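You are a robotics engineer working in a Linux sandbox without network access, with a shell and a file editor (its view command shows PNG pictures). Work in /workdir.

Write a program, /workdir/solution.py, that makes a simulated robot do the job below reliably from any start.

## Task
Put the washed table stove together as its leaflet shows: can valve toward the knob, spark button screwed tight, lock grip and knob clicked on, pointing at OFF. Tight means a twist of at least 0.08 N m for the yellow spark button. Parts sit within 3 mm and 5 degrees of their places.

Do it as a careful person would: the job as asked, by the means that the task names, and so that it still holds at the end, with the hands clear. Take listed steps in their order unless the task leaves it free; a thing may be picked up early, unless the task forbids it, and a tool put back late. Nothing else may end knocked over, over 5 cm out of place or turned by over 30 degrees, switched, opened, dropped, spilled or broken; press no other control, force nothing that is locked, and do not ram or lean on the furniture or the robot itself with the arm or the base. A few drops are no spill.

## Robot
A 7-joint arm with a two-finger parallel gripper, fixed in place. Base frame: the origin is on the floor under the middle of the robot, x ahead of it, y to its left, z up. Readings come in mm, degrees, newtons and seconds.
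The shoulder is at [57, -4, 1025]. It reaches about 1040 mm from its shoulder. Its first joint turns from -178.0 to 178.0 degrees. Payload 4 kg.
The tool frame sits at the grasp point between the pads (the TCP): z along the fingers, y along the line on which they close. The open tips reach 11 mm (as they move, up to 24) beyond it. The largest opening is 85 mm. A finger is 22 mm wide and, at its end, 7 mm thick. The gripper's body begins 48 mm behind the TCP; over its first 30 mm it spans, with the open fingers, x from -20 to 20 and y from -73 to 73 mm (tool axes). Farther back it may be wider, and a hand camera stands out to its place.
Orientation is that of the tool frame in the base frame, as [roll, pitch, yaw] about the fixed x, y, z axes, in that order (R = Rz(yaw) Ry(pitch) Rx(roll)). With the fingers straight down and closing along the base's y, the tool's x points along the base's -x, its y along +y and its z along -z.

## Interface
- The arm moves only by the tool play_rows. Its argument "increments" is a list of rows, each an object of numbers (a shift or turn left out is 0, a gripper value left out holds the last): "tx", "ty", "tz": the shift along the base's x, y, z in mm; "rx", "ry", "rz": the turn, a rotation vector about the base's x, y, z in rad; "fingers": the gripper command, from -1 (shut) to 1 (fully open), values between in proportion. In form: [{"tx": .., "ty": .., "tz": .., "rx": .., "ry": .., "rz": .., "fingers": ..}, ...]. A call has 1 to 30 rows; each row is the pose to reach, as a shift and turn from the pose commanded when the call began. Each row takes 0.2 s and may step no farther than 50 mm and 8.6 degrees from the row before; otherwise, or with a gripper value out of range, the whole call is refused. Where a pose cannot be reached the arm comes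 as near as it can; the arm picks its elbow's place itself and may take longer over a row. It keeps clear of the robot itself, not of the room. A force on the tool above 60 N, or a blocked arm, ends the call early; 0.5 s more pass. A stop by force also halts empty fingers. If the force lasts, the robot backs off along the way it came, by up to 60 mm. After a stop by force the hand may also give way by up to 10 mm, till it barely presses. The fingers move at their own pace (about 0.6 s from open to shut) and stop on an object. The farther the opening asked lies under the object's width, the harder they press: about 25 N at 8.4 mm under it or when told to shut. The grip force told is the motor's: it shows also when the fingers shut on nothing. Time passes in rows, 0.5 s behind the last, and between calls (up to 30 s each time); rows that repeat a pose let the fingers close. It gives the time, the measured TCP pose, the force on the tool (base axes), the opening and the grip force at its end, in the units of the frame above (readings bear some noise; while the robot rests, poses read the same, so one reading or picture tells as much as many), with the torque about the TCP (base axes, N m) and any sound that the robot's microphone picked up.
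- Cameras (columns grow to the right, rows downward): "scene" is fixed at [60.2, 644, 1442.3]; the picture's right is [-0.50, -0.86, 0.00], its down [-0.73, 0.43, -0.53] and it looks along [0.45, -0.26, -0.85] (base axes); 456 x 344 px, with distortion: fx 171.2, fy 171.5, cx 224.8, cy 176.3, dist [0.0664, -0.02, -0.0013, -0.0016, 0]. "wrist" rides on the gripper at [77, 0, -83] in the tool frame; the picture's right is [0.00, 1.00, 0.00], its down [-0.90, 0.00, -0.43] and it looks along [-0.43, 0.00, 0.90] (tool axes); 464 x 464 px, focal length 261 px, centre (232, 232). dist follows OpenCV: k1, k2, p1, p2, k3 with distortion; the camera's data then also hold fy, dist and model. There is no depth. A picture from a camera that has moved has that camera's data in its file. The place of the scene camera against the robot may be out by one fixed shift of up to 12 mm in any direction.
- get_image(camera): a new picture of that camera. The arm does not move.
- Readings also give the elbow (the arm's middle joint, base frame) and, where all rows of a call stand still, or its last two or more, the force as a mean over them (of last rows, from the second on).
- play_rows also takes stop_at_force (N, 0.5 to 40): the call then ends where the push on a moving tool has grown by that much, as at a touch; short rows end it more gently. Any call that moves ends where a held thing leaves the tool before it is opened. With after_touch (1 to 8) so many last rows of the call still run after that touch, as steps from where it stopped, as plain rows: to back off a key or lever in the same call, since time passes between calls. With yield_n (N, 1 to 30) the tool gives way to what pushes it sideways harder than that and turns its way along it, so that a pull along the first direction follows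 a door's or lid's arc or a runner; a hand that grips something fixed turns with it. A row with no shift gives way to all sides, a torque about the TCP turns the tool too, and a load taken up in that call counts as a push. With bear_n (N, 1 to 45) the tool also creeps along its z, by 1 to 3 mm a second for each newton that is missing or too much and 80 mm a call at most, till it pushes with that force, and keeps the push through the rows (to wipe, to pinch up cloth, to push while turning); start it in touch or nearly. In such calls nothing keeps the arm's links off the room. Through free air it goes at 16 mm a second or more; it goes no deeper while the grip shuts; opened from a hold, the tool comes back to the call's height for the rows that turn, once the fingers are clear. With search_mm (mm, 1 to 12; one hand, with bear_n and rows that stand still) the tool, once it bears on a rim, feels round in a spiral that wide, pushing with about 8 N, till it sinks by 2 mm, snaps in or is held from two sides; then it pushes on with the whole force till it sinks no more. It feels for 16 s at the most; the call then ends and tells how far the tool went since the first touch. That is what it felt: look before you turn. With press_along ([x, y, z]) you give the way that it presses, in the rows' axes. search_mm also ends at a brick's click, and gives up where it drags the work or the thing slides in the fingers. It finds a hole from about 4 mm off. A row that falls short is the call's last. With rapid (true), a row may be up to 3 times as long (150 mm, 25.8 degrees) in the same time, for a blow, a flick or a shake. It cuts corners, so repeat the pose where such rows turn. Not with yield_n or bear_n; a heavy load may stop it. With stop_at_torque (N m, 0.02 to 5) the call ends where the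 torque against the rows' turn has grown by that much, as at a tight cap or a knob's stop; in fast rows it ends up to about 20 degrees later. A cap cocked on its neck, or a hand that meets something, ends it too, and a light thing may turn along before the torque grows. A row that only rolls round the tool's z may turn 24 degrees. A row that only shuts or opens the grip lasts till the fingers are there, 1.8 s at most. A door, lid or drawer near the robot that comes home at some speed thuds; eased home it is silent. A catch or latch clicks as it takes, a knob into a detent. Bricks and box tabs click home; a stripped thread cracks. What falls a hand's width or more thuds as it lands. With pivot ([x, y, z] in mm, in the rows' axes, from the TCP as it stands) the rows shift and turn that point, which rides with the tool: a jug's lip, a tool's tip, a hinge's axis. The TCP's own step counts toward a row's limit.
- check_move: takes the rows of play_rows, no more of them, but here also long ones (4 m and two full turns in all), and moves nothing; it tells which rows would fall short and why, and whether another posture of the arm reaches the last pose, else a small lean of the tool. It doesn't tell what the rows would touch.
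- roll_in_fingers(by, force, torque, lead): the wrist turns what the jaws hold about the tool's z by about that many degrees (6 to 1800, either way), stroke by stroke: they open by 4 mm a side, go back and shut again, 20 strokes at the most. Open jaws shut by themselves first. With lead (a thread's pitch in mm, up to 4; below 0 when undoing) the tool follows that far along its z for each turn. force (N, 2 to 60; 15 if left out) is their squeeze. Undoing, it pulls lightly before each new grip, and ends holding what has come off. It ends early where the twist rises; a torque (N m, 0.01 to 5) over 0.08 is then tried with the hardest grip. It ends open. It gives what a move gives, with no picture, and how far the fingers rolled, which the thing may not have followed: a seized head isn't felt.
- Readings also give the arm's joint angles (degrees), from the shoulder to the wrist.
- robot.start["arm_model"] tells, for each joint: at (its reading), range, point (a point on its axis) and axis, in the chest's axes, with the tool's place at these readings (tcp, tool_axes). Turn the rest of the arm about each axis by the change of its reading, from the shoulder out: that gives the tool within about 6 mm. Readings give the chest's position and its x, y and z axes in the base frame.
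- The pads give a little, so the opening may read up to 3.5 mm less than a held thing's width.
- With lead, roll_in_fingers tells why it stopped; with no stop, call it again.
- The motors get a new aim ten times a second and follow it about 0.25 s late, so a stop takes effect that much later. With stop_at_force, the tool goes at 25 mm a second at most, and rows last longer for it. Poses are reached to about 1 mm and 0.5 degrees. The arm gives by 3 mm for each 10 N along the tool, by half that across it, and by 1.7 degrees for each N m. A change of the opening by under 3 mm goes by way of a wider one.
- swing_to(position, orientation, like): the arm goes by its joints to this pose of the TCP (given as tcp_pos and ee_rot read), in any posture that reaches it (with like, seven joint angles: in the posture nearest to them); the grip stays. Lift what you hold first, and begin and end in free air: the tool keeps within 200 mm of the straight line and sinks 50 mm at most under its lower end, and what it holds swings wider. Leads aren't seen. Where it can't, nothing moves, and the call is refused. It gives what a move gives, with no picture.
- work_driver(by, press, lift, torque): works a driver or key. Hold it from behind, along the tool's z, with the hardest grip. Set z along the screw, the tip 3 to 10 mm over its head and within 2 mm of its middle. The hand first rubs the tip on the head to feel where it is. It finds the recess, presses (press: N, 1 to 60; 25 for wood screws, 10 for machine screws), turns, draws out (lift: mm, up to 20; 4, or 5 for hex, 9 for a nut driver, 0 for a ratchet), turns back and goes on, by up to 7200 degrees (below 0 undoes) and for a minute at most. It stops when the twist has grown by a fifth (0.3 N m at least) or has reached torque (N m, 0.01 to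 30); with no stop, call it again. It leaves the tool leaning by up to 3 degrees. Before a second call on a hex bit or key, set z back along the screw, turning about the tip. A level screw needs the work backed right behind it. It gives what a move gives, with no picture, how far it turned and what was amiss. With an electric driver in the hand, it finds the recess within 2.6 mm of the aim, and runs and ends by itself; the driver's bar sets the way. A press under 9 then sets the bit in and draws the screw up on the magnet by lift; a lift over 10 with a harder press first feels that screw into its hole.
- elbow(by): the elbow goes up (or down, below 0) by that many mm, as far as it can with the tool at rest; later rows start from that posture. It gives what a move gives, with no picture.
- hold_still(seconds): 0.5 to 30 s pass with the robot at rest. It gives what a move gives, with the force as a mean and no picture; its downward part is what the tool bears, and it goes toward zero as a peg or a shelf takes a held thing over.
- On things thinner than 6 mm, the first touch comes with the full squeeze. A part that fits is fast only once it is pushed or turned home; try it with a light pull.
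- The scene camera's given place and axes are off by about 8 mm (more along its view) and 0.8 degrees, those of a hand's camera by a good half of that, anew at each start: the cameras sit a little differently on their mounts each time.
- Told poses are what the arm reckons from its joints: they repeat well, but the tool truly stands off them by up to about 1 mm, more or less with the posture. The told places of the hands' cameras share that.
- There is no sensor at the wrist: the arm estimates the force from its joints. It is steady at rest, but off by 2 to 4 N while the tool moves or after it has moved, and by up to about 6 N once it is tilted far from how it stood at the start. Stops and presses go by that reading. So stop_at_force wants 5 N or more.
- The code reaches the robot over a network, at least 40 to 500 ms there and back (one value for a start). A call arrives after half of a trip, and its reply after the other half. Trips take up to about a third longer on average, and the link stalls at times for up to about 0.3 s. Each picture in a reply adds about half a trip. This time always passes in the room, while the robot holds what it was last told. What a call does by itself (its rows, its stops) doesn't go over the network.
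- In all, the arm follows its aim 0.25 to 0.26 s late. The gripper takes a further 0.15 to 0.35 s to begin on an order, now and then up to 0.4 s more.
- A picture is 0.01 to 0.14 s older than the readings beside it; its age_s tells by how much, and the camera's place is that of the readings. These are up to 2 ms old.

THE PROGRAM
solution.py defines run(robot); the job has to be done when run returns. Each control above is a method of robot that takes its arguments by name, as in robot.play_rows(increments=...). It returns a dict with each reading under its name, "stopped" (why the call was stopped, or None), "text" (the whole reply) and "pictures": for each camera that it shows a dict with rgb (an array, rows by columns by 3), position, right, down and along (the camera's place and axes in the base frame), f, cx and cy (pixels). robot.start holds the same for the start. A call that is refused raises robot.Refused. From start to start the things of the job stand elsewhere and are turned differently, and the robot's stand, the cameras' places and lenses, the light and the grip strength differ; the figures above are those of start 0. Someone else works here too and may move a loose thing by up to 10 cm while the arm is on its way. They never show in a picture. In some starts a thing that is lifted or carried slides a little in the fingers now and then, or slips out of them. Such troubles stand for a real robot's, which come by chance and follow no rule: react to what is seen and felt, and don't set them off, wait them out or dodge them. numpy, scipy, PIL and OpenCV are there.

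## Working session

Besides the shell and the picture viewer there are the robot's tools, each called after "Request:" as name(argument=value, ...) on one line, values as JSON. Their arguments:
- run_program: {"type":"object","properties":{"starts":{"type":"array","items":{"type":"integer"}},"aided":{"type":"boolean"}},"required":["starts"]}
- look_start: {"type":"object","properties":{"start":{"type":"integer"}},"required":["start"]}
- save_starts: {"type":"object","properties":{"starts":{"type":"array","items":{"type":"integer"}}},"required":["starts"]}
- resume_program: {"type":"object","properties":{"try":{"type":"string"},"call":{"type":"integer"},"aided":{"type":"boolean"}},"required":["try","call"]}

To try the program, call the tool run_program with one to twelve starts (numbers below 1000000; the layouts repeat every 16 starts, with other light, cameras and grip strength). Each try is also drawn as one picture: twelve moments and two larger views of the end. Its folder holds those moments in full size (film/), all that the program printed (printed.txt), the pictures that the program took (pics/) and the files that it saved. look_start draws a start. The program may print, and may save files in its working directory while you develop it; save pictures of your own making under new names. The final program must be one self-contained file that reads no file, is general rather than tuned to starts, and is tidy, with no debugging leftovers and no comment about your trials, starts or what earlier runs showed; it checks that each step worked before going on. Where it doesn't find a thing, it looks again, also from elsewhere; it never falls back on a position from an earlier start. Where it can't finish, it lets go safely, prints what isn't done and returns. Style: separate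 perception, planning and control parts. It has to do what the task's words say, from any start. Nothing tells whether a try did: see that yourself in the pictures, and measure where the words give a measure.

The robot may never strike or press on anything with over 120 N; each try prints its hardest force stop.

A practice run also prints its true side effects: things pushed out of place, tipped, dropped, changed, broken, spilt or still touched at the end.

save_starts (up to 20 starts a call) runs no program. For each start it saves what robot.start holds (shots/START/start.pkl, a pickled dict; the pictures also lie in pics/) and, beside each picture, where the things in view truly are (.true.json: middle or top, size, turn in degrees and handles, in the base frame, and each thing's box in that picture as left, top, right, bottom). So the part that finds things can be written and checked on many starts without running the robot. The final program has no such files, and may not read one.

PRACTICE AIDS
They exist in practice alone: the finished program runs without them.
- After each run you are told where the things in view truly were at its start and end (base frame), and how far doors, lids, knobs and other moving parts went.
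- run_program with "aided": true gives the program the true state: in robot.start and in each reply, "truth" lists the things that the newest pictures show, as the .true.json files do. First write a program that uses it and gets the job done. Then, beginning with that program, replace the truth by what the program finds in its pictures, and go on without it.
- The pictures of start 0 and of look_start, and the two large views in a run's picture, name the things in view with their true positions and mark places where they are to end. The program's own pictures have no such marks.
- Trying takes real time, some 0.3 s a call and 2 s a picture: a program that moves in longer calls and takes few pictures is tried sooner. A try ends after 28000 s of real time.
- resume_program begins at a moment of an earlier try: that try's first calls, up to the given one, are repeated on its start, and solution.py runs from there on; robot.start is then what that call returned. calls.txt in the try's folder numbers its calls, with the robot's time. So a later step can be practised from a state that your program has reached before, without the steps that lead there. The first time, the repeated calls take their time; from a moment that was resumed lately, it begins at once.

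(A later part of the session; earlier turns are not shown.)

```bash
cd /workdir; ls; wc -l src/*
```

```text
ex1.py
ex2.py
ex3.py
explib.py
kin.py
lg.sh
mk.py
pics
pr.sh
runs
shots
solution.py
src
start0
tmp
    96 src/a_geo.py
   312 src/b_shape.py
   192 src/c_see.py
   573 src/d_find.py
    97 src/e_arm.py
   360 src/f_plan.py
   106 src/g_hand.py
   390 src/h_job.py
    14 src/y_pack.txt
   134 src/z_debug.py
  2274 total
```

```bash
cd /workdir; cat mk.py; cat src/a_geo.py src/b_shape.py
```

```text
# mk.py final | mk.py dev [drops=0.3] [resume=RUN:CALL] : builds solution.py
import sys,glob,pickle,base64,zlib
a=sys.argv[1:]; o=dict(x.split('=') for x in a[1:])
s=''.join(open(f).read() for f in sorted(glob.glob('/workdir/src/[a-x]_*.py')))
if a[0]!='final':
    d=open('/workdir/src/z_debug.py').read().replace('DROPS=0.0','DROPS='+o.get('drops','0.0'))
    if 'resume' in o:
        run,call=o['resume'].split(':'); D=pickle.load(open(glob.glob(f'/workdir/runs/{run}*')[0]+'/shots.pkl','rb'))
        c=max(k for k in D['states'] if k<=int(call)); print('resume at call',c)
        d=d.replace('RESUME=None','RESUME='+repr(base64.b64encode(zlib.compress(pickle.dumps((c,D['room'],D['states'][c]))))))
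    s+='\n\n# development only\n'+open('/workdir/src/y_pack.txt').read()+d
compile(s,'solution.py','exec'); open('/workdir/solution.py','w').write(s); print(s.count('\n'),'lines')
import contextlib
import functools
import heapq
import itertools
import operator
from collections import Counter, namedtuple

import cv2
import numpy as np
from scipy import ndimage
from scipy.spatial import ConvexHull
from scipy.spatial.transform import Rotation


# ======================================================================================
# Geometry. A pose is a 4 x 4 matrix; lengths are in mm and angles in degrees.
# ======================================================================================

def shift(x=0.0, y=0.0, z=0.0):
    pose = np.eye(4)
    pose[:3, 3] = x, y, z
    return pose


def turn(x=0.0, y=0.0, z=0.0):
    """The turn with this rotation vector."""
    pose = np.eye(4)
    pose[:3, :3] = cv2.Rodrigues(np.radians([float(x), float(y), float(z)]))[0]
    return pose


def twist(six):
    return shift(*six[:3]) @ turn(*six[3:])


def flat(x, y, z, yaw=0.0):
    return shift(x, y, z) @ turn(z=yaw)


def inverse(pose):
    back = np.eye(4)
    back[:3, :3] = pose[:3, :3].T
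    back[:3, 3] = -pose[:3, :3].T @ pose[:3, 3]
    return back


def carry(pose, points):
    return np.asarray(points, float) @ pose[:3, :3].T + pose[:3, 3]


def rotation_vector(pose):
    return Rotation.from_matrix(pose[:3, :3]).as_rotvec(degrees=True)


def blend(a, b, share):
    """The pose at this share of the way from a to b."""
    way, rotation = b[:3, 3] - a[:3, 3], rotation_vector(b @ inverse(a))
    return shift(*(a[:3, 3] + way * share)) @ turn(*(rotation * share)) @ shift(*-a[:3, 3]) @ a


def angle_between(a, b):
    return np.linalg.norm(rotation_vector(b @ inverse(a)))


def yaw_of(pose):
    return np.degrees(np.arctan2(pose[1, 0], pose[0, 0]))


def tilt_of(pose):
    return np.degrees(np.arccos(np.clip(pose[2, 2], -1, 1)))


def wrap(angle, period=360.0):
    return (angle + period / 2) % period - period / 2


def gap(a, b):
    return np.linalg.norm(a[:3, 3] - b[:3, 3])


def unit(vectors):
    return vectors / np.maximum(np.linalg.norm(vectors, axis=-1, keepdims=True), 1e-9)


def some(array, most):
    """At most so many rows, evenly chosen."""
    return array[np.linspace(0, len(array) - 1, min(len(array), most)).astype(int)]


def circle(radius, z, count):
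    angle = np.arange(count) * 2 * np.pi / count
    return np.c_[radius * np.cos(angle), radius * np.sin(angle), np.full(count, z)]


def rectangle(x0, x1, y0, y1, z):
    return np.array([[x0, y0, z], [x1, y0, z], [x1, y1, z], [x0, y1, z]], float)


# ======================================================================================
# Models of the hand, the stove and its parts. Each part stands on z = 0 of its own frame.
# ======================================================================================

class Shape:
    """A rigid thing: convex solids, the edges that a picture shows, and round walls with an outline."""

    def __init__(self, spacing=3.0):
        self.spacing = spacing
        self.points, self.tangents = np.zeros((0, 3)), np.zeros((0, 3))
        self.corners, self.faces, self.barrels = [], [], []

    def solid(self, corners):
        self.corners.append(np.asarray(corners, float))
        self.faces.append(np.unique(ConvexHull(corners).equations.round(5), axis=0))
        return self

    def planes(self):
        """The planes of the finished shape by face and by solid; a solid with few faces repeats them."""
        return np.stack([np.resize(faces, (max(map(len, self.faces)), 4)) for faces in self.faces], axis=1).astype(np.float32)

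    def heights(self, vectors, weight):
        """How far points (weight 1) lie over each plane, or how much ways (weight 0) rise over it."""
        columns = np.c_[vectors, np.full(len(vectors), weight)].T.astype(np.float32)
        return (self.planes.reshape(-1, 4) @ columns).reshape(*self.planes.shape[:2], len(vectors))

    def line(self, a, b):
        a, b = np.asarray(a, float), np.asarray(b, float)
        count = self.count(np.linalg.norm(b - a))
        along = (np.arange(count) + 1.0) / (count + 1)
        self.points = np.r_[self.points, a + along[:, None] * (b - a)]
        self.tangents = np.r_[self.tangents, np.tile(unit(b - a), (count, 1))]
        return self

    def count(self, length):
        return max(1, int(length / self.spacing))

    def loop(self, corners):
        for a, b in zip(corners, np.roll(corners, -1, axis=0)):
            self.line(a, b)
        return self

    def hoop(self, radius, z, at=(0, 0)):
        round_ = circle(1.0, 0.0, max(12, self.count(2 * np.pi * radius)))
        self.points = np.r_[self.points, round_ * radius + [*at, z]]
        self.tangents = np.r_[self.tangents, np.cross([0, 0, 1], round_)]
        return self

    def prism(self, lower, upper):
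        self.solid(np.r_[lower, upper]).loop(lower).loop(upper)
        for a, b in zip(lower, upper):
            self.line(a, b)
        return self

    def box(self, x0, x1, y0, y1, z0, z1, edges=True):
        lower, upper = rectangle(x0, x1, y0, y1, z0), rectangle(x0, x1, y0, y1, z1)
        return self.prism(lower, upper) if edges else self.solid(np.r_[lower, upper])

    def extrusion(self, outline, y0, y1):
        """The solid between two planes across y, with a convex outline given as (x, z)."""
        return self.solid([[x, y, z] for x, z in outline for y in (y0, y1)])

    def profile(self, outline, y0, y1):
        """The edges of such a solid."""
        for y in (y0, y1):
            self.loop(np.array([[x, y, z] for x, z in outline], float))
        for x, z in outline:
            self.line((x, y0, z), (x, y1, z))
        return self

    def walls(self, outer, inner, height):
        """The solid between two loops of corners, from their level upward."""
        for k in range(len(outer)):
            foot = np.array([outer[k - 1], outer[k], inner[k], inner[k - 1]])
            self.solid(np.r_[foot, foot + [0, 0, height]])
        return self

    def rim(self, outer, inner, height):
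        self.walls(outer, inner, height)
        return self.loop(outer + [0, 0, height]).loop(inner + [0, 0, height])

    def cylinder(self, radius, z0, z1, bore=0.0, at=(0, 0), top_radius=None):
        top_radius, middle = top_radius or radius, np.array([*at, 0.0])
        if bore:
            self.walls(circle(radius, z0, 12) + middle, circle(bore * 1.035, z0, 12) + middle, z1 - z0)
            self.hoop(bore, z1, at)
        else:
            self.solid(np.r_[circle(radius, z0, 16), circle(top_radius, z1, 16)] + middle)
        self.barrels.append((middle, radius, z0, top_radius, z1, self.count(1.5 * (z1 - z0))))
        return self.hoop(radius, z0, at).hoop(top_radius, z1, at)

    def edges_from(self, eye):
        """Points and directions of the edges and outlines, as seen from a place in the shape's frame."""
        points, tangents = [self.points], [self.tangents]
        for middle, r0, z0, r1, z1, count in self.barrels:
            away = (eye - middle)[:2]
            distance = np.linalg.norm(away)
            radius = r0 + (r1 - r0) * (eye[2] - z0) / (z1 - z0)
            if distance <= abs(radius) * 1.2:
                continue
            for side in (-1, 1):
                angle = np.arctan2(away[1], away[0]) + side * np.arccos(radius / distance)
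                out = np.array([np.cos(angle), np.sin(angle), 0.0])
                a, b = middle + r0 * out + [0, 0, z0], middle + r1 * out + [0, 0, z1]
                points.append(a + ((np.arange(count) + 1.0) / (count + 1))[:, None] * (b - a))
                tangents.append(np.tile(unit(b - a), (count, 1)))
        return np.concatenate(points), np.concatenate(tangents)

    def hides(self, eye, points, grown=-0.4):
        """Whether the shape, grown by so much, lies on the way from the eye to each point."""
        if not self.corners:
            return np.zeros(len(points), bool)
        slope = self.heights(points - eye, 0)
        slope[slope == 0] = 1e-9
        crossing = (grown - self.heights([eye], 1)) / slope
        enter, leave = np.where(slope < 0, crossing, 0).max(axis=0), np.where(slope > 0, crossing, 1).min(axis=0)
        return (enter < leave).any(axis=0)

    def filling(self, count):
        """Points spread through the solids, the same ones at each call."""
        corners = np.concatenate(self.corners)
        points = np.random.default_rng(0).uniform(corners.min(axis=0), corners.max(axis=0), (20 * count, 3))
        return points[self.distance(points) < -0.3][:count]

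    def skin(self, spacing):
        """Points on the faces of the solids."""
        points = []
        for corners in self.corners:
            for a, b, c in corners[ConvexHull(corners).simplices]:
                count = int(max(np.linalg.norm(b - a), np.linalg.norm(c - a), np.linalg.norm(c - b)) / spacing) + 1
                u, v = np.nonzero(np.tri(count + 1)[::-1])
                points.append(a + np.outer(u, b - a) / count + np.outer(v, c - a) / count)
        points = np.concatenate(self.corners + points)
        first = np.unique(np.rint(points / (0.7 * spacing)), axis=0, return_index=True)[1]
        return points[np.union1d(first, np.arange(sum(map(len, self.corners))))]

    def distance(self, points):
        """About how far each point lies outside the shape; below zero inside."""
        return self.heights(points, 1).max(axis=0).min(axis=0)


def lying(shape, lean):
    """The pose in which a shape rests on the table when it is turned over by this rotation."""
    corners = carry(lean, np.concatenate(shape.corners))
    middle = (corners.min(axis=0) + corners.max(axis=0)) / 2
    return shift(-middle[0], -middle[1], -corners[:, 2].min()) @ lean


def tip_reach(opening):
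    """How far the finger tips reach beyond the TCP."""
    return np.sqrt(57.5 ** 2 - (opening / 2 - 5.5) ** 2) - 33.0


def hand_shape(opening):
    """The fingers with their links and the gripper's body, in the tool frame."""
    half, tip = opening / 2, tip_reach(opening)
    knee, behind = np.interp(half, (0, 21, 42.5), (61, 67, 68)), np.interp(half, (0, 42.5), (-63, -87))
    slabs = [(11, [(half, tip), (half + 7, tip), (half + 8, tip - 38), (half, tip - 38)]),
             (12, [(half + 7, tip - 13), (half + 14, tip - 22), (half + 31, tip - 48), (half + 31, tip - 58),
                   (half + 2, tip - 46)]),
             (19, [(half + 14, tip - 40), (half + 3, tip - 38), (half + 1, tip - 46), (8, -80), (half + 31, tip - 60)]),
             (12, [(half + 31, tip - 48), (knee, behind + 4), (knee, behind - 5), (30, -92), (half + 20, tip - 55)])]
    hand = Shape().box(-37, 37, -42, 42, -140, -62, edges=False)
    for side, (width, outline) in itertools.product((-1, 1), slabs):
        hand.solid([[x, side * y, z] for x in (-width, width) for y, z in outline])
    return hand


@functools.lru_cache(maxsize=None)
def hand_bulk(opening):
    """The hand with its camera and the wrist, and points on its surface."""
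    hand = hand_shape(opening)
    points = hand.skin(9.0)
    rest = Shape().box(30, 102, -28, 28, -125, -68, edges=False).cylinder(46, -290, -140)
    for corners in rest.corners:
        hand.solid(corners)
    return hand, np.r_[points, rest.skin(20.0)]


BURNER_AT, BAY_AT = (-52.6, 12.7), (92.5, 31.6)
TUBE_AT, KNOB_AT, LOCK_AT = (62.0, -74.1), (120.1, -72.0), (2.0, -93.1)
DECK, LEDGE, BAY_FLOOR, PAN_FLOOR = 58.0, 54.0, 9.5, 3.5


def case_shape():
    case = Shape(spacing=5.0)
    case.box(-145, 42.8, -105, 105, 6, DECK, edges=False).box(42, 145, -105, -39.2, 6, DECK, edges=False)
    case.walls(rectangle(40.1, 145, -42, 105, 6), rectangle(45.7, 139.3, -36.2, 99.5, 6), LEDGE - 6)
    case.box(45, 145, -37, 105, 6, BAY_FLOOR, edges=False).loop(rectangle(45.7, 139.3, -36.2, 99.5, BAY_FLOOR))
    case.line((-145, -105, DECK), (145, -105, DECK)).loop(rectangle(-145, 145, -105, 105, 6))
    case.line((-145, -105, DECK), (-145, -80, DECK)).line((145, -105, DECK), (145, -42, DECK))
    for x, y, _ in rectangle(-145, 145, -105, 105, 0):
        case.line((x, y, 6), (x, y, DECK))
    case.rim(rectangle(-145, 40.1, -79.6, 105, DECK), rectangle(-140.4, 35.1, -75.2, 100.3, DECK), 6)
    case.rim(rectangle(40.1, 145, -42, 105, LEDGE), rectangle(42.8, 142.1, -39.2, 102.3, LEDGE), 10)
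    case.spacing = 2.5
    case.cylinder(20, DECK, 73.8, 10.4, BURNER_AT).cylinder(10.5, DECK, 67.8, 7.9, TUBE_AT)
    return case.cylinder(2.9, DECK, 70, at=KNOB_AT).cylinder(2.9, DECK, 70, at=LOCK_AT)


def pan_shape():
    pan = Shape(spacing=4.0)
    outer = rectangle(-85.8, 85.8, -85.8, 85.8, 0)
    pan.rim(outer, rectangle(-83.4, 83.4, -83.4, 83.4, 0), 17.8).loop(outer)
    for k in range(4):
        quarter, slot = turn(z=90 * k), turn(z=45 + 90 * k)
        pan.solid(carry(quarter, np.r_[rectangle(-85, 22, 22, 85, 0), rectangle(-85, 22, 22, 85, PAN_FLOOR)]))
        pan.rim(carry(slot, rectangle(58.2, 99.4, -9.4, 9.4, PAN_FLOOR)),
                carry(slot, rectangle(60.5, 97.1, -7.1, 7.1, PAN_FLOOR)), 11.5)
    return pan.cylinder(39.5, PAN_FLOOR, 9.1, 37.4).hoop(22.1, PAN_FLOOR)


def support_shape():
    support = Shape(spacing=2.0)
    support.extrusion([(-5, 0), (29, 0), (29, 40), (23, 48), (-5, 48)], -6, 6)
    support.extrusion([(-29, 38), (-5, 34), (-5, 48), (-29, 48)], -6, 6)
    return support.profile([(-4.7, 0), (28.8, 0), (28.8, 40), (23.2, 47.7), (-28.7, 47.7), (-28.7, 38.1), (-4.7, 34)],
                           -5.7, 5.7)


def cradle_shape():
    cradle = Shape().box(-45, 45, -66, 66, 0, 2, edges=False).loop(rectangle(-45.3, 45.3, -66.3, 66.3, 2))
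    for side, (y0, y1) in itertools.product((-1, 1), ((-38, -26), (26, 38))):
        wedge = [(side * 15.6, 2), (side * 39.9, 2), (side * 39.9, 27.3), (side * 15.6, 6)]
        cradle.extrusion(wedge, y0, y1).profile(wedge, y0, y1)
    return cradle


def can_shape():
    can = Shape().cylinder(32.7, 0, 98.4).hoop(32.7, 4.4).hoop(32.7, 31.0)
    can.cylinder(16.5, 117.6, 123.6).cylinder(2.8, 123.6, 129.5)
    return can.solid(np.r_[circle(32.5, 98, 16), circle(31.5, 107, 16), circle(25, 115, 16), circle(16, 118, 16)])


def cover_shape():
    outer = rectangle(-48.5, 48.5, -70, 70, 0)
    cover = Shape().walls(outer, rectangle(-46, 46, -67.5, 67.5, 0), 29).loop(outer).loop(outer + [0, 0, 29])
    for corner in outer:
        cover.line(corner, corner + [0, 0, 29])
    return cover.box(-48.5, 48.5, -70, 70, 26.5, 29, edges=False).box(-6, 6, -25, 25, 29, 45)


def chamfered_shape(radius, shoulder, top_radius, height):
    return Shape(spacing=1.5).cylinder(radius, 0, shoulder).cylinder(radius, shoulder, height, top_radius=top_radius)


class Kind:
    """A kind of thing: its shape, its colour, and the ways in which it can rest on the table.

    period is the turn about its z after which it looks the same, 0 for a round thing.
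    coloured is the range of heights that bears the colour, and cover the share of it that shows the colour.
    leans are the turns that lay it over into its other rests.
    """

    def __init__(self, name, shape, tint, period=0, coloured=(0, 999), cover=0.7, merit=0.2, leans=()):
        self.name, self.shape, self.tint, self.period, self.cover = name, shape, tint, period, cover
        self.merit, self.filling = merit, (filling := shape.filling(150))
        self.marks = filling[(filling[:, 2] > coloured[0]) & (filling[:, 2] < coloured[1])][:24]
        self.corners = np.concatenate(shape.corners)
        self.middle = (self.corners.min(axis=0) + self.corners.max(axis=0)) / 2
        self.radius = np.linalg.norm(self.corners - self.middle, axis=1).max()
        self.skin, self.round = shape.skin(25.0), bool(shape.barrels) and period in (0, 360)
        self.rests = [np.eye(4)] + [lying(shape, turn(*lean)) for lean in leans]
        self.usual_rests = self.rests[:1]

    def astray(self, pose, wanted):
        """By how many mm and degrees the thing at a pose is off another."""
        error = inverse(wanted) @ pose
        angle = np.hypot(tilt_of(error), wrap(yaw_of(error), self.period) if self.period else 0)
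        return np.linalg.norm(carry(error, self.middle) - self.middle), angle

    def fits(self, pose, wanted):
        off, angle = self.astray(pose, wanted)
        return off < 2.7 and angle < 4.0

    def attitudes(self, step, least, most):
        """Orientations, so many degrees apart, that lean away from the nearest rest by an angle between the two."""
        count = int(41253 / step ** 2)
        for k in range(count):
            tilt, heading = np.degrees(np.arccos(1 - (2 * k + 1) / count)), 137.508 * k
            for spin in [heading] if self.round else np.arange(0, self.period - step / 2, step):
                attitude = turn(z=heading) @ turn(y=tilt) @ turn(z=spin - heading)
                nearest = max(attitude[2, :3] @ rest[2, :3] for rest in self.rests)
                if least <= np.degrees(np.arccos(min(nearest, 1))) < most:
                    yield attitude


SIDE, BACK = (0, 90, 0), (0, 180, 0)
CASE = Kind("stove case", case_shape(), "red", 360, coloured=(40, 58), cover=0.3, merit=0.08)
STAND = Kind("drying stand", Shape().box(-30, 30, -30, 30, 0, 5).cylinder(16, 5, 20, 11), "grey", 90)
PAN = Kind("drip pan", pan_shape(), "grey", 90)
HEAD = Kind("burner head", Shape(spacing=2).cylinder(9.7, 0, 18).cylinder(22, 18, 22, top_radius=26)
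            .cylinder(26.6, 22, 33.7, 20.7), "grey", leans=[(0, 50, 0), SIDE, BACK])
HEAD.usual_rests = HEAD.rests[:2] + [shift(z=5)]
CAP = Kind("burner cap", Shape(spacing=2).cylinder(19.5, 0, 6).cylinder(25.7, 6, 13.5)
           .solid(np.r_[circle(25, 13.5, 16), circle(8, 16, 16)]), "yellow", leans=[SIDE, BACK])
RING = Kind("wind ring", Shape().cylinder(43.9, 0, 26, 41.4), "black", cover=0.5, leans=[SIDE])
SUPPORT = Kind("pot support", support_shape(), "black", 360, cover=0.55, leans=[(90, 0, 0), (-90, 0, 0), SIDE, BACK])
CRADLE = Kind("can cradle", cradle_shape(), "grey", 180, merit=0.13)
CAN = Kind("gas can", can_shape(), "orange", coloured=(30, 62), cover=0.2, merit=0.15, leans=[SIDE])
COVER = Kind("can cover", cover_shape(), "black", 180, merit=0.15)
BATTERY = Kind("battery", Shape(spacing=1.5).cylinder(7, 0, 49.5).hoop(7, 36), "green", coloured=(0, 26), cover=0.3,
               merit=0.09, leans=[SIDE, BACK])
BUTTON = Kind("spark button", chamfered_shape(13.8, 22.5, 11.7, 27), "yellow", leans=[SIDE, BACK])
LOCK = Kind("lock grip", chamfered_shape(9.8, 19.5, 6.7, 24.6), "blue", merit=0.14, leans=[SIDE, BACK])
KNOB = Kind("gas knob", chamfered_shape(17, 13, 16, 18.5).loop(rectangle(1, 15, -1.7, 1.7, 18.8)), "black", 360,
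            cover=0.45, leans=[SIDE, BACK])
LOOSE = {PAN: 1, HEAD: 1, CAP: 1, RING: 1, SUPPORT: 4, CRADLE: 1, CAN: 1, COVER: 1, BATTERY: 1, BUTTON: 1, LOCK: 1,
         KNOB: 1, STAND: 1}
```

```bash
cd /workdir; cat src/g_hand.py; cat src/z_debug.py
```

```text
# ======================================================================================
# Control
# ======================================================================================

class Trouble(Exception):
    """A step did not go as planned."""


class Refusal(Trouble):
    """The robot would not make a move."""


class Failure(Exception):
    """The job cannot be finished."""


class Hand:
    """Moves the tool through poses and keeps the newest readings."""

    def __init__(self, robot):
        self.robot, self.reading, self.sounds = robot, robot.start, []
        self.held_width, self.camera, self.bias = None, None, np.eye(4)

    @property
    def pose(self):
        return self.bias @ tool_pose(self.reading)

    @property
    def opening(self):
        return self.reading["width"]

    @property
    def joints(self):
        return np.array(self.reading["joint angles"], float)

    def call(self, control, **arguments):
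        """Uses a control of the robot; returns why the robot stopped, or None."""
        try:
            self.reading = getattr(self.robot, control)(**arguments)
        except self.robot.Refused as refusal:
            raise Refusal(f"the robot refused: {refusal}") from refusal
        self.sounds += str(self.reading.get("heard", "")).replace(",", " ").split()
        if self.held_width and ("left the tool" in str(self.reading["stopped"]) or self.opening < self.held_width / 2):
            self.held_width = None
            raise Trouble("it slipped out of the fingers")
        return self.reading["stopped"]

    def play(self, poses, opening=None, **options):
        """Plays the poses as rows; returns why the robot stopped, or None."""
        origin = self.pose
        for first in range(0, len(poses), 30):
            rows = []
            for pose in poses[first:first + 30]:
                change = np.r_[pose[:3, 3] - origin[:3, 3], np.radians(rotation_vector(pose @ inverse(origin)))]
                rows.append(dict(zip(("tx", "ty", "tz", "rx", "ry", "rz"), change.tolist())))
                if opening is not None:
                    rows[-1]["fingers"] = float(np.clip(opening / 42.5 - 1, -1, 1))
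            stopped = self.call("play_rows", increments=rows, **options)
            origin = poses[first + len(rows) - 1]
            if "left the tool" in str(stopped):
                nearest = min(range(first, first + len(rows)), key=lambda k: gap(poses[k], self.pose))
                return self.play(between(self.pose, poses[nearest]) + poses[nearest + 1:], opening, **options)
            if stopped or (first + 30 < len(poses) and gap(self.pose, origin) > 8):
                return stopped or "a row fell short"
        return None

    def follow(self, poses, opening=None):
        """Plays poses through free air."""
        stopped = self.play(poses, opening)
        if stopped:
            raise Trouble(stopped)

    def move(self, goal, step=25.0):
        self.follow(between(self.pose, goal, step) + [goal])

    def feel(self, goal, step, way=UP):
        """Sinks slowly to the goal from this way, or to a touch; returns why the robot stopped, or None."""
        start = shift(*(way * (self.pose[2, 3] - goal[2, 3]) / way[2])) @ goal
        return self.play(between(start, goal, step), stop_at_force=8.0)

    def open(self, opening):
        self.held_width = None
        self.play([self.pose] * 3, opening)

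    def grip(self, width):
        """Shuts the fingers; returns whether they hold something of about this width."""
        self.play([self.pose] * 3, 0)
        self.held_width = self.opening if max(width - 5, 1.0) < self.opening < width + 5 else None
        return self.held_width is not None

    def swing(self, goal, joints):
        """Goes to a pose in about this posture; returns whether the robot found a way."""
        angles = Rotation.from_matrix(goal[:3, :3]).as_euler("xyz", degrees=True)
        try:
            self.call("swing_to", position=goal[:3, 3].tolist(), orientation=angles.tolist(), like=joints.tolist())
        except Refusal:
            return False
        return True

    def view(self, camera="wrist"):
        view = View(self.robot.get_image(camera=camera)["pictures"][camera], self.pose, self.opening)
        if camera == "wrist" and self.camera is not None:
            view.tool = view.told @ inverse(self.camera)
        return view
np.set_printoptions(precision=1, suppress=True, linewidth=220)
RESUME=None
DROPS=0.0
LIMIT=1300
LOG=dict(calls=0,shots=[],truth=None,job=None,tag='',states={},skip=[],t0=time.time(),drop=None,dropped=Counter())
_print=print
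LOGF=open('log.txt','w')
def print(*a,**k):
    if 'file' in k: return
    s=' '.join(map(str,a)); LOGF.write(s+'\n'); LOGF.flush()
    if s[:1] in 'abcdefghijklmnopqrstuvwxyz' or s[:4] in('Givi','Not ','The ','FAIL','EXC ','FORC'): _print(f"#{LOG['calls']}",s[:110])
def r1(x): return np.round(np.array(x,float),1).tolist()
def r2(x): return np.round(np.array(x,float),2).tolist()
def wrapm(cls,name):
    def deco(f):
        old=getattr(cls,name); setattr(cls,name,lambda self,*a,**k: f(old,self,*a,**k))
    return deco
class Spy:
    def __init__(s,robot): s.r=robot; s.start=robot.start; s.Refused=robot.Refused
    def __getattr__(s,name):
        def f(**a):
            if LOG['calls']>LIMIT or time.time()-LOG['t0']>4200: raise RuntimeError('limit')
            try: d=getattr(s.r,name)(**a)
            except s.r.Refused as e: print(' REFUSED',name,str(e)[:300],LOG['job'].hand.reading['joint angles'],{k:r1(v) for k,v in a.items() if k!='increments'}); raise
            LOG['calls']+=1
            if name=='get_image': LOG['truth']=d.get('truth'); return d
            extra={k:v for k,v in d.items() if k not in('t','tcp_pos','ee_rot','wrist_force','moment','width','finger_force','joint angles','elbow',"joints allow a turn about the tool's z of",'stopped','text','pictures','truth','chest position','chest axes','mean force')}
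            print(f" #{LOG['calls']} {name[:5]}{len(a.get('increments',[])) or ''} t={d['t']:.0f} z={d['tcp_pos'][2]:.1f} F={np.array(d['wrist_force'])} w={d['width']}/{d['finger_force']} q3={d['joint angles'][2]:.0f} q7={d['joint angles'][6]:.0f}",(d['stopped'] or '')[:70],{k:str(v)[:200] for k,v in extra.items() if k[:7]!='stopped'} or '')
            return d
        return f
@wrapm(Hand,'view')
def _(old,self,camera='wrist'):
    v=old(self,camera); w=LOG['job'].world
    LOG['shots'].append(dict(call=LOG['calls'],camera=camera,tag=LOG['tag'],truth=LOG['truth'],tool=v.tool,told=v.told,opening=self.opening,world=w and pack(w,room=w.room)))
    print(f" #{LOG['calls']} pic"); return v
def truth_of(kind,mid):
    c=[t for t in LOG['truth'] or [] for k,K in KEY.items() if k in t['name'] and K is kind]
    return min(c,key=lambda t:np.linalg.norm(mid-t['centre'])) if c else None
def err(kind,pose):
    c=carry(pose,kind.corners); mid=carry(pose,kind.middle); t=truth_of(kind,mid)
    return f"err {r1(mid-t['centre'])} tilt {tilt_of(pose):.1f}/{t['tilt']}" if t else f"tilt {tilt_of(pose):.1f}"
GOT=[]; _settle=settle
def settle(*a,**k):
    r=_settle(*a,**k); GOT.append(r); del GOT[:-400]; return r
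@wrapm(World,'refit')
def _(old,self,thing,views,*a,**k):
    p=thing.pose; r=old(self,thing,views,*a,**k)
    print('   refit' if r else '   REFIT',thing.kind.name,r,r2(GOT[-1][1]),r1(twist_of(inverse(p)@GOT[-1][0])),err(thing.kind,thing.pose)); return r
@wrapm(World,'sits')
def _(old,self,thing,seat,views):
    r=old(self,thing,seat,views)
    print('   sits' if r else '   SITS',thing.kind.name,r,*[f"{r2(l)} {r1(thing.kind.astray(p,seat))}" for p,l in GOT[-2:]],err(thing.kind,seat)); return r
@wrapm(World,'seen_through')
def _(old,self,thing,pose,views):
    r=old(self,thing,pose,views)
    if r: print('   SEEN THROUGH',thing.kind.name,err(thing.kind,pose))
    return r
EX=[]
@wrapm(World,'examine')
def _(old,self,*a):
    r=old(self,*a); EX.append(r); return r
@wrapm(World,'recover')
def _(old,self,thing,views,point,seats):
    EX.clear(); GOT.clear(); t=time.process_time(); r=old(self,thing,views,point,seats)
    print('   RECOVER',thing.kind.name,round(float(r),2),f'{time.process_time()-t:.0f}s','seats',len(seats),[(round(float(l),2),int(tilt_of(p))) for l,p in sorted(EX,key=lambda e:-e[0])[:6]],'at',r1(carry(inverse(self.case.pose),thing.middle)),err(thing.kind,thing.pose)); return r
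@wrapm(World,'recover_case')
def _(old,self,views):
    p=self.case.pose; r=old(self,views); print('   RECOVER case',r,r1(twist_of(inverse(p)@self.case.pose)),err(CASE,self.case.pose)); return r
FIT=[]
@wrapm(Load,'fit')
def _(old,self,*a):
    r=old(self,*a); FIT.append(r); return r
@wrapm(Load,'follow')
def _(old,self,view,hiders):
    FIT.clear(); h=self.held; old(self,view,hiders); k=self.thing.kind; plan=LOG['job'].plan; pose=view.tool@self.held
    far=any(self.held is f[1] for f in FIT[2:])
    print('   SLID' if far else '   held',f'n={len(self.imprint.points)} {max(f[0] for f in FIT[:2]):.2f}/{max(f[0] for f in FIT[2:]):.2f}',r1(carry(self.held,k.middle)-carry(h,k.middle)),f'{angle_between(h,self.held):.1f}deg','over seat',r1(carry(pose,k.middle)-carry(seated(plan.seat),k.middle)),err(k,pose))
@wrapm(Planner,'next_move')
def _(old,self,kind):
    t=time.process_time(); p=old(self,kind); t=time.process_time()-t
    if p:
        a,b=p.thing.pose@p.grip.tool,seated(p.seat,p.drop)@p.grip.tool
        print(f"PLAN #{LOG['calls']} {p.thing.kind.name} {t:.0f}s cost {p.cost:.1f} grip {p.grip.cost:.1f} w{p.grip.width}/{p.grip.wide} lean {180-tilt_of(a):.0f}>{180-tilt_of(b):.0f} tilt {tilt_of(p.thing.pose):.0f}>{tilt_of(seated(p.seat)):.0f} drop {p.drop}",'' if p.seat.host else 'TO TABLE',r1(carry(inverse(self.world.case.pose),p.thing.middle)))
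        LOG['drop']=None
        if RNG.random()<DROPS*0.3**LOG['dropped'][kind]: LOG['drop']=RNG.choice(['start','mid','end'])
    else: print(f"PLAN #{LOG['calls']} {kind.name} {t:.0f}s NONE")
    return p
@wrapm(Hand,'follow')
def _(old,self,poses,opening=None):
    if LOG['drop'] and self.held_width and LOG['job'].world.load and (LOG['drop']=='start' or LOG.get('travel')):
        n=len(poses) if LOG['drop']!='mid' else max(1,int(len(poses)*RNG.random())); old(self,poses[:n],opening)
        p=self.pose; self.play(between(p,p@turn(y=RNG.uniform(-14,14)))); print('FORCED DROP',LOG['tag'],LOG['drop']); LOG['drop']=None; LOG['dropped'][LOG['job'].plan.thing.kind]+=1
        self.open(min(85,self.opening+8)); self.play([self.pose]*3,0)
        if self.opening>1.5: self.open(85)
        raise Trouble('it slipped out of the fingers')
    return old(self,poses,opening)
@wrapm(Job,'travel')
def _(old,self,*a):
    LOG['travel']=True
    try: return old(self,*a)
    finally: LOG['travel']=False
@wrapm(Job,'due')
def _(old,self): return [k for k in old(self) if k not in LOG['skip']]
@wrapm(Job,'attempt')
def _(old,self,kind):
    LOG['tag']=kind.name; LOG['states'][LOG['calls']]=pack(self,robot=self.hand.robot,room=self.world.room,reading=self.hand.reading); return old(self,kind)
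for name in ('review','seek','let_go','find_stove_again','centre'):
    @wrapm(Job,name)
    def _(old,self,*a,name=name): print(f"  {name.upper()} #{LOG['calls']}"); return old(self,*a)
@wrapm(Job,'insert')
def _(old,self,plan,hops):
    c=LOG['calls']; r=old(self,plan,hops); print('  insert' if r and LOG['calls']-c<4 else '  INSERT',plan.thing.kind.name,r,LOG['calls']-c,'calls'); return r
def run(robot):
    global RNG
    RNG=np.random.default_rng(int(abs(sum(robot.start['tcp_pos']))*10)+int(np.asarray(robot.start['pictures']['wrist']['rgb']).sum()) if robot.start.get('pictures') else 1)
    spy=Spy(robot)
    try:
        if RESUME:
            LOG['calls'],room,b=pickle.loads(zlib.decompress(base64.b64decode(RESUME)))
            job=LOG['job']=unpack(b,robot=spy,room=room.astype(float),reading=robot.start)
        else:
            job=LOG['job']=Job(spy); job.survey(); w=job.world
            print('MOUNT',twist_of(w.mount),'case',twist_of(w.case.pose),'bias',r2(job.hand.bias[:3,3]),'lost',[t.kind.name for t in w.things if t.lost])
        while job.due():
            try: job.assemble()
            except Failure as e:
                print('FAILED',e); LOG['skip'].append(job.due()[0])
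                if job.plan: job.let_go(); job.plan=None
                if len(LOG['skip'])>1 or LOG['skip'][0] in(PAN,HEAD): break
    except Exception:
        print(traceback.format_exc().replace('\n','\n  ')); print('EXC ',LOG['tag'],traceback.format_exc().strip().split('\n')[-1][:200])
    print('end: cpu',round(time.process_time()),'wall',round(time.time()-LOG['t0']),'rss',resource.getrusage(resource.RUSAGE_SELF).ru_maxrss//1024)
    w=LOG['job'].world
    pickle.dump(dict(shots=LOG['shots'],states=LOG['states'],last=w and pack(w,room=w.room),room=w and w.room is not None and np.clip(w.room,-100,100).astype(np.int8)),open('shots.pkl','wb'))
```

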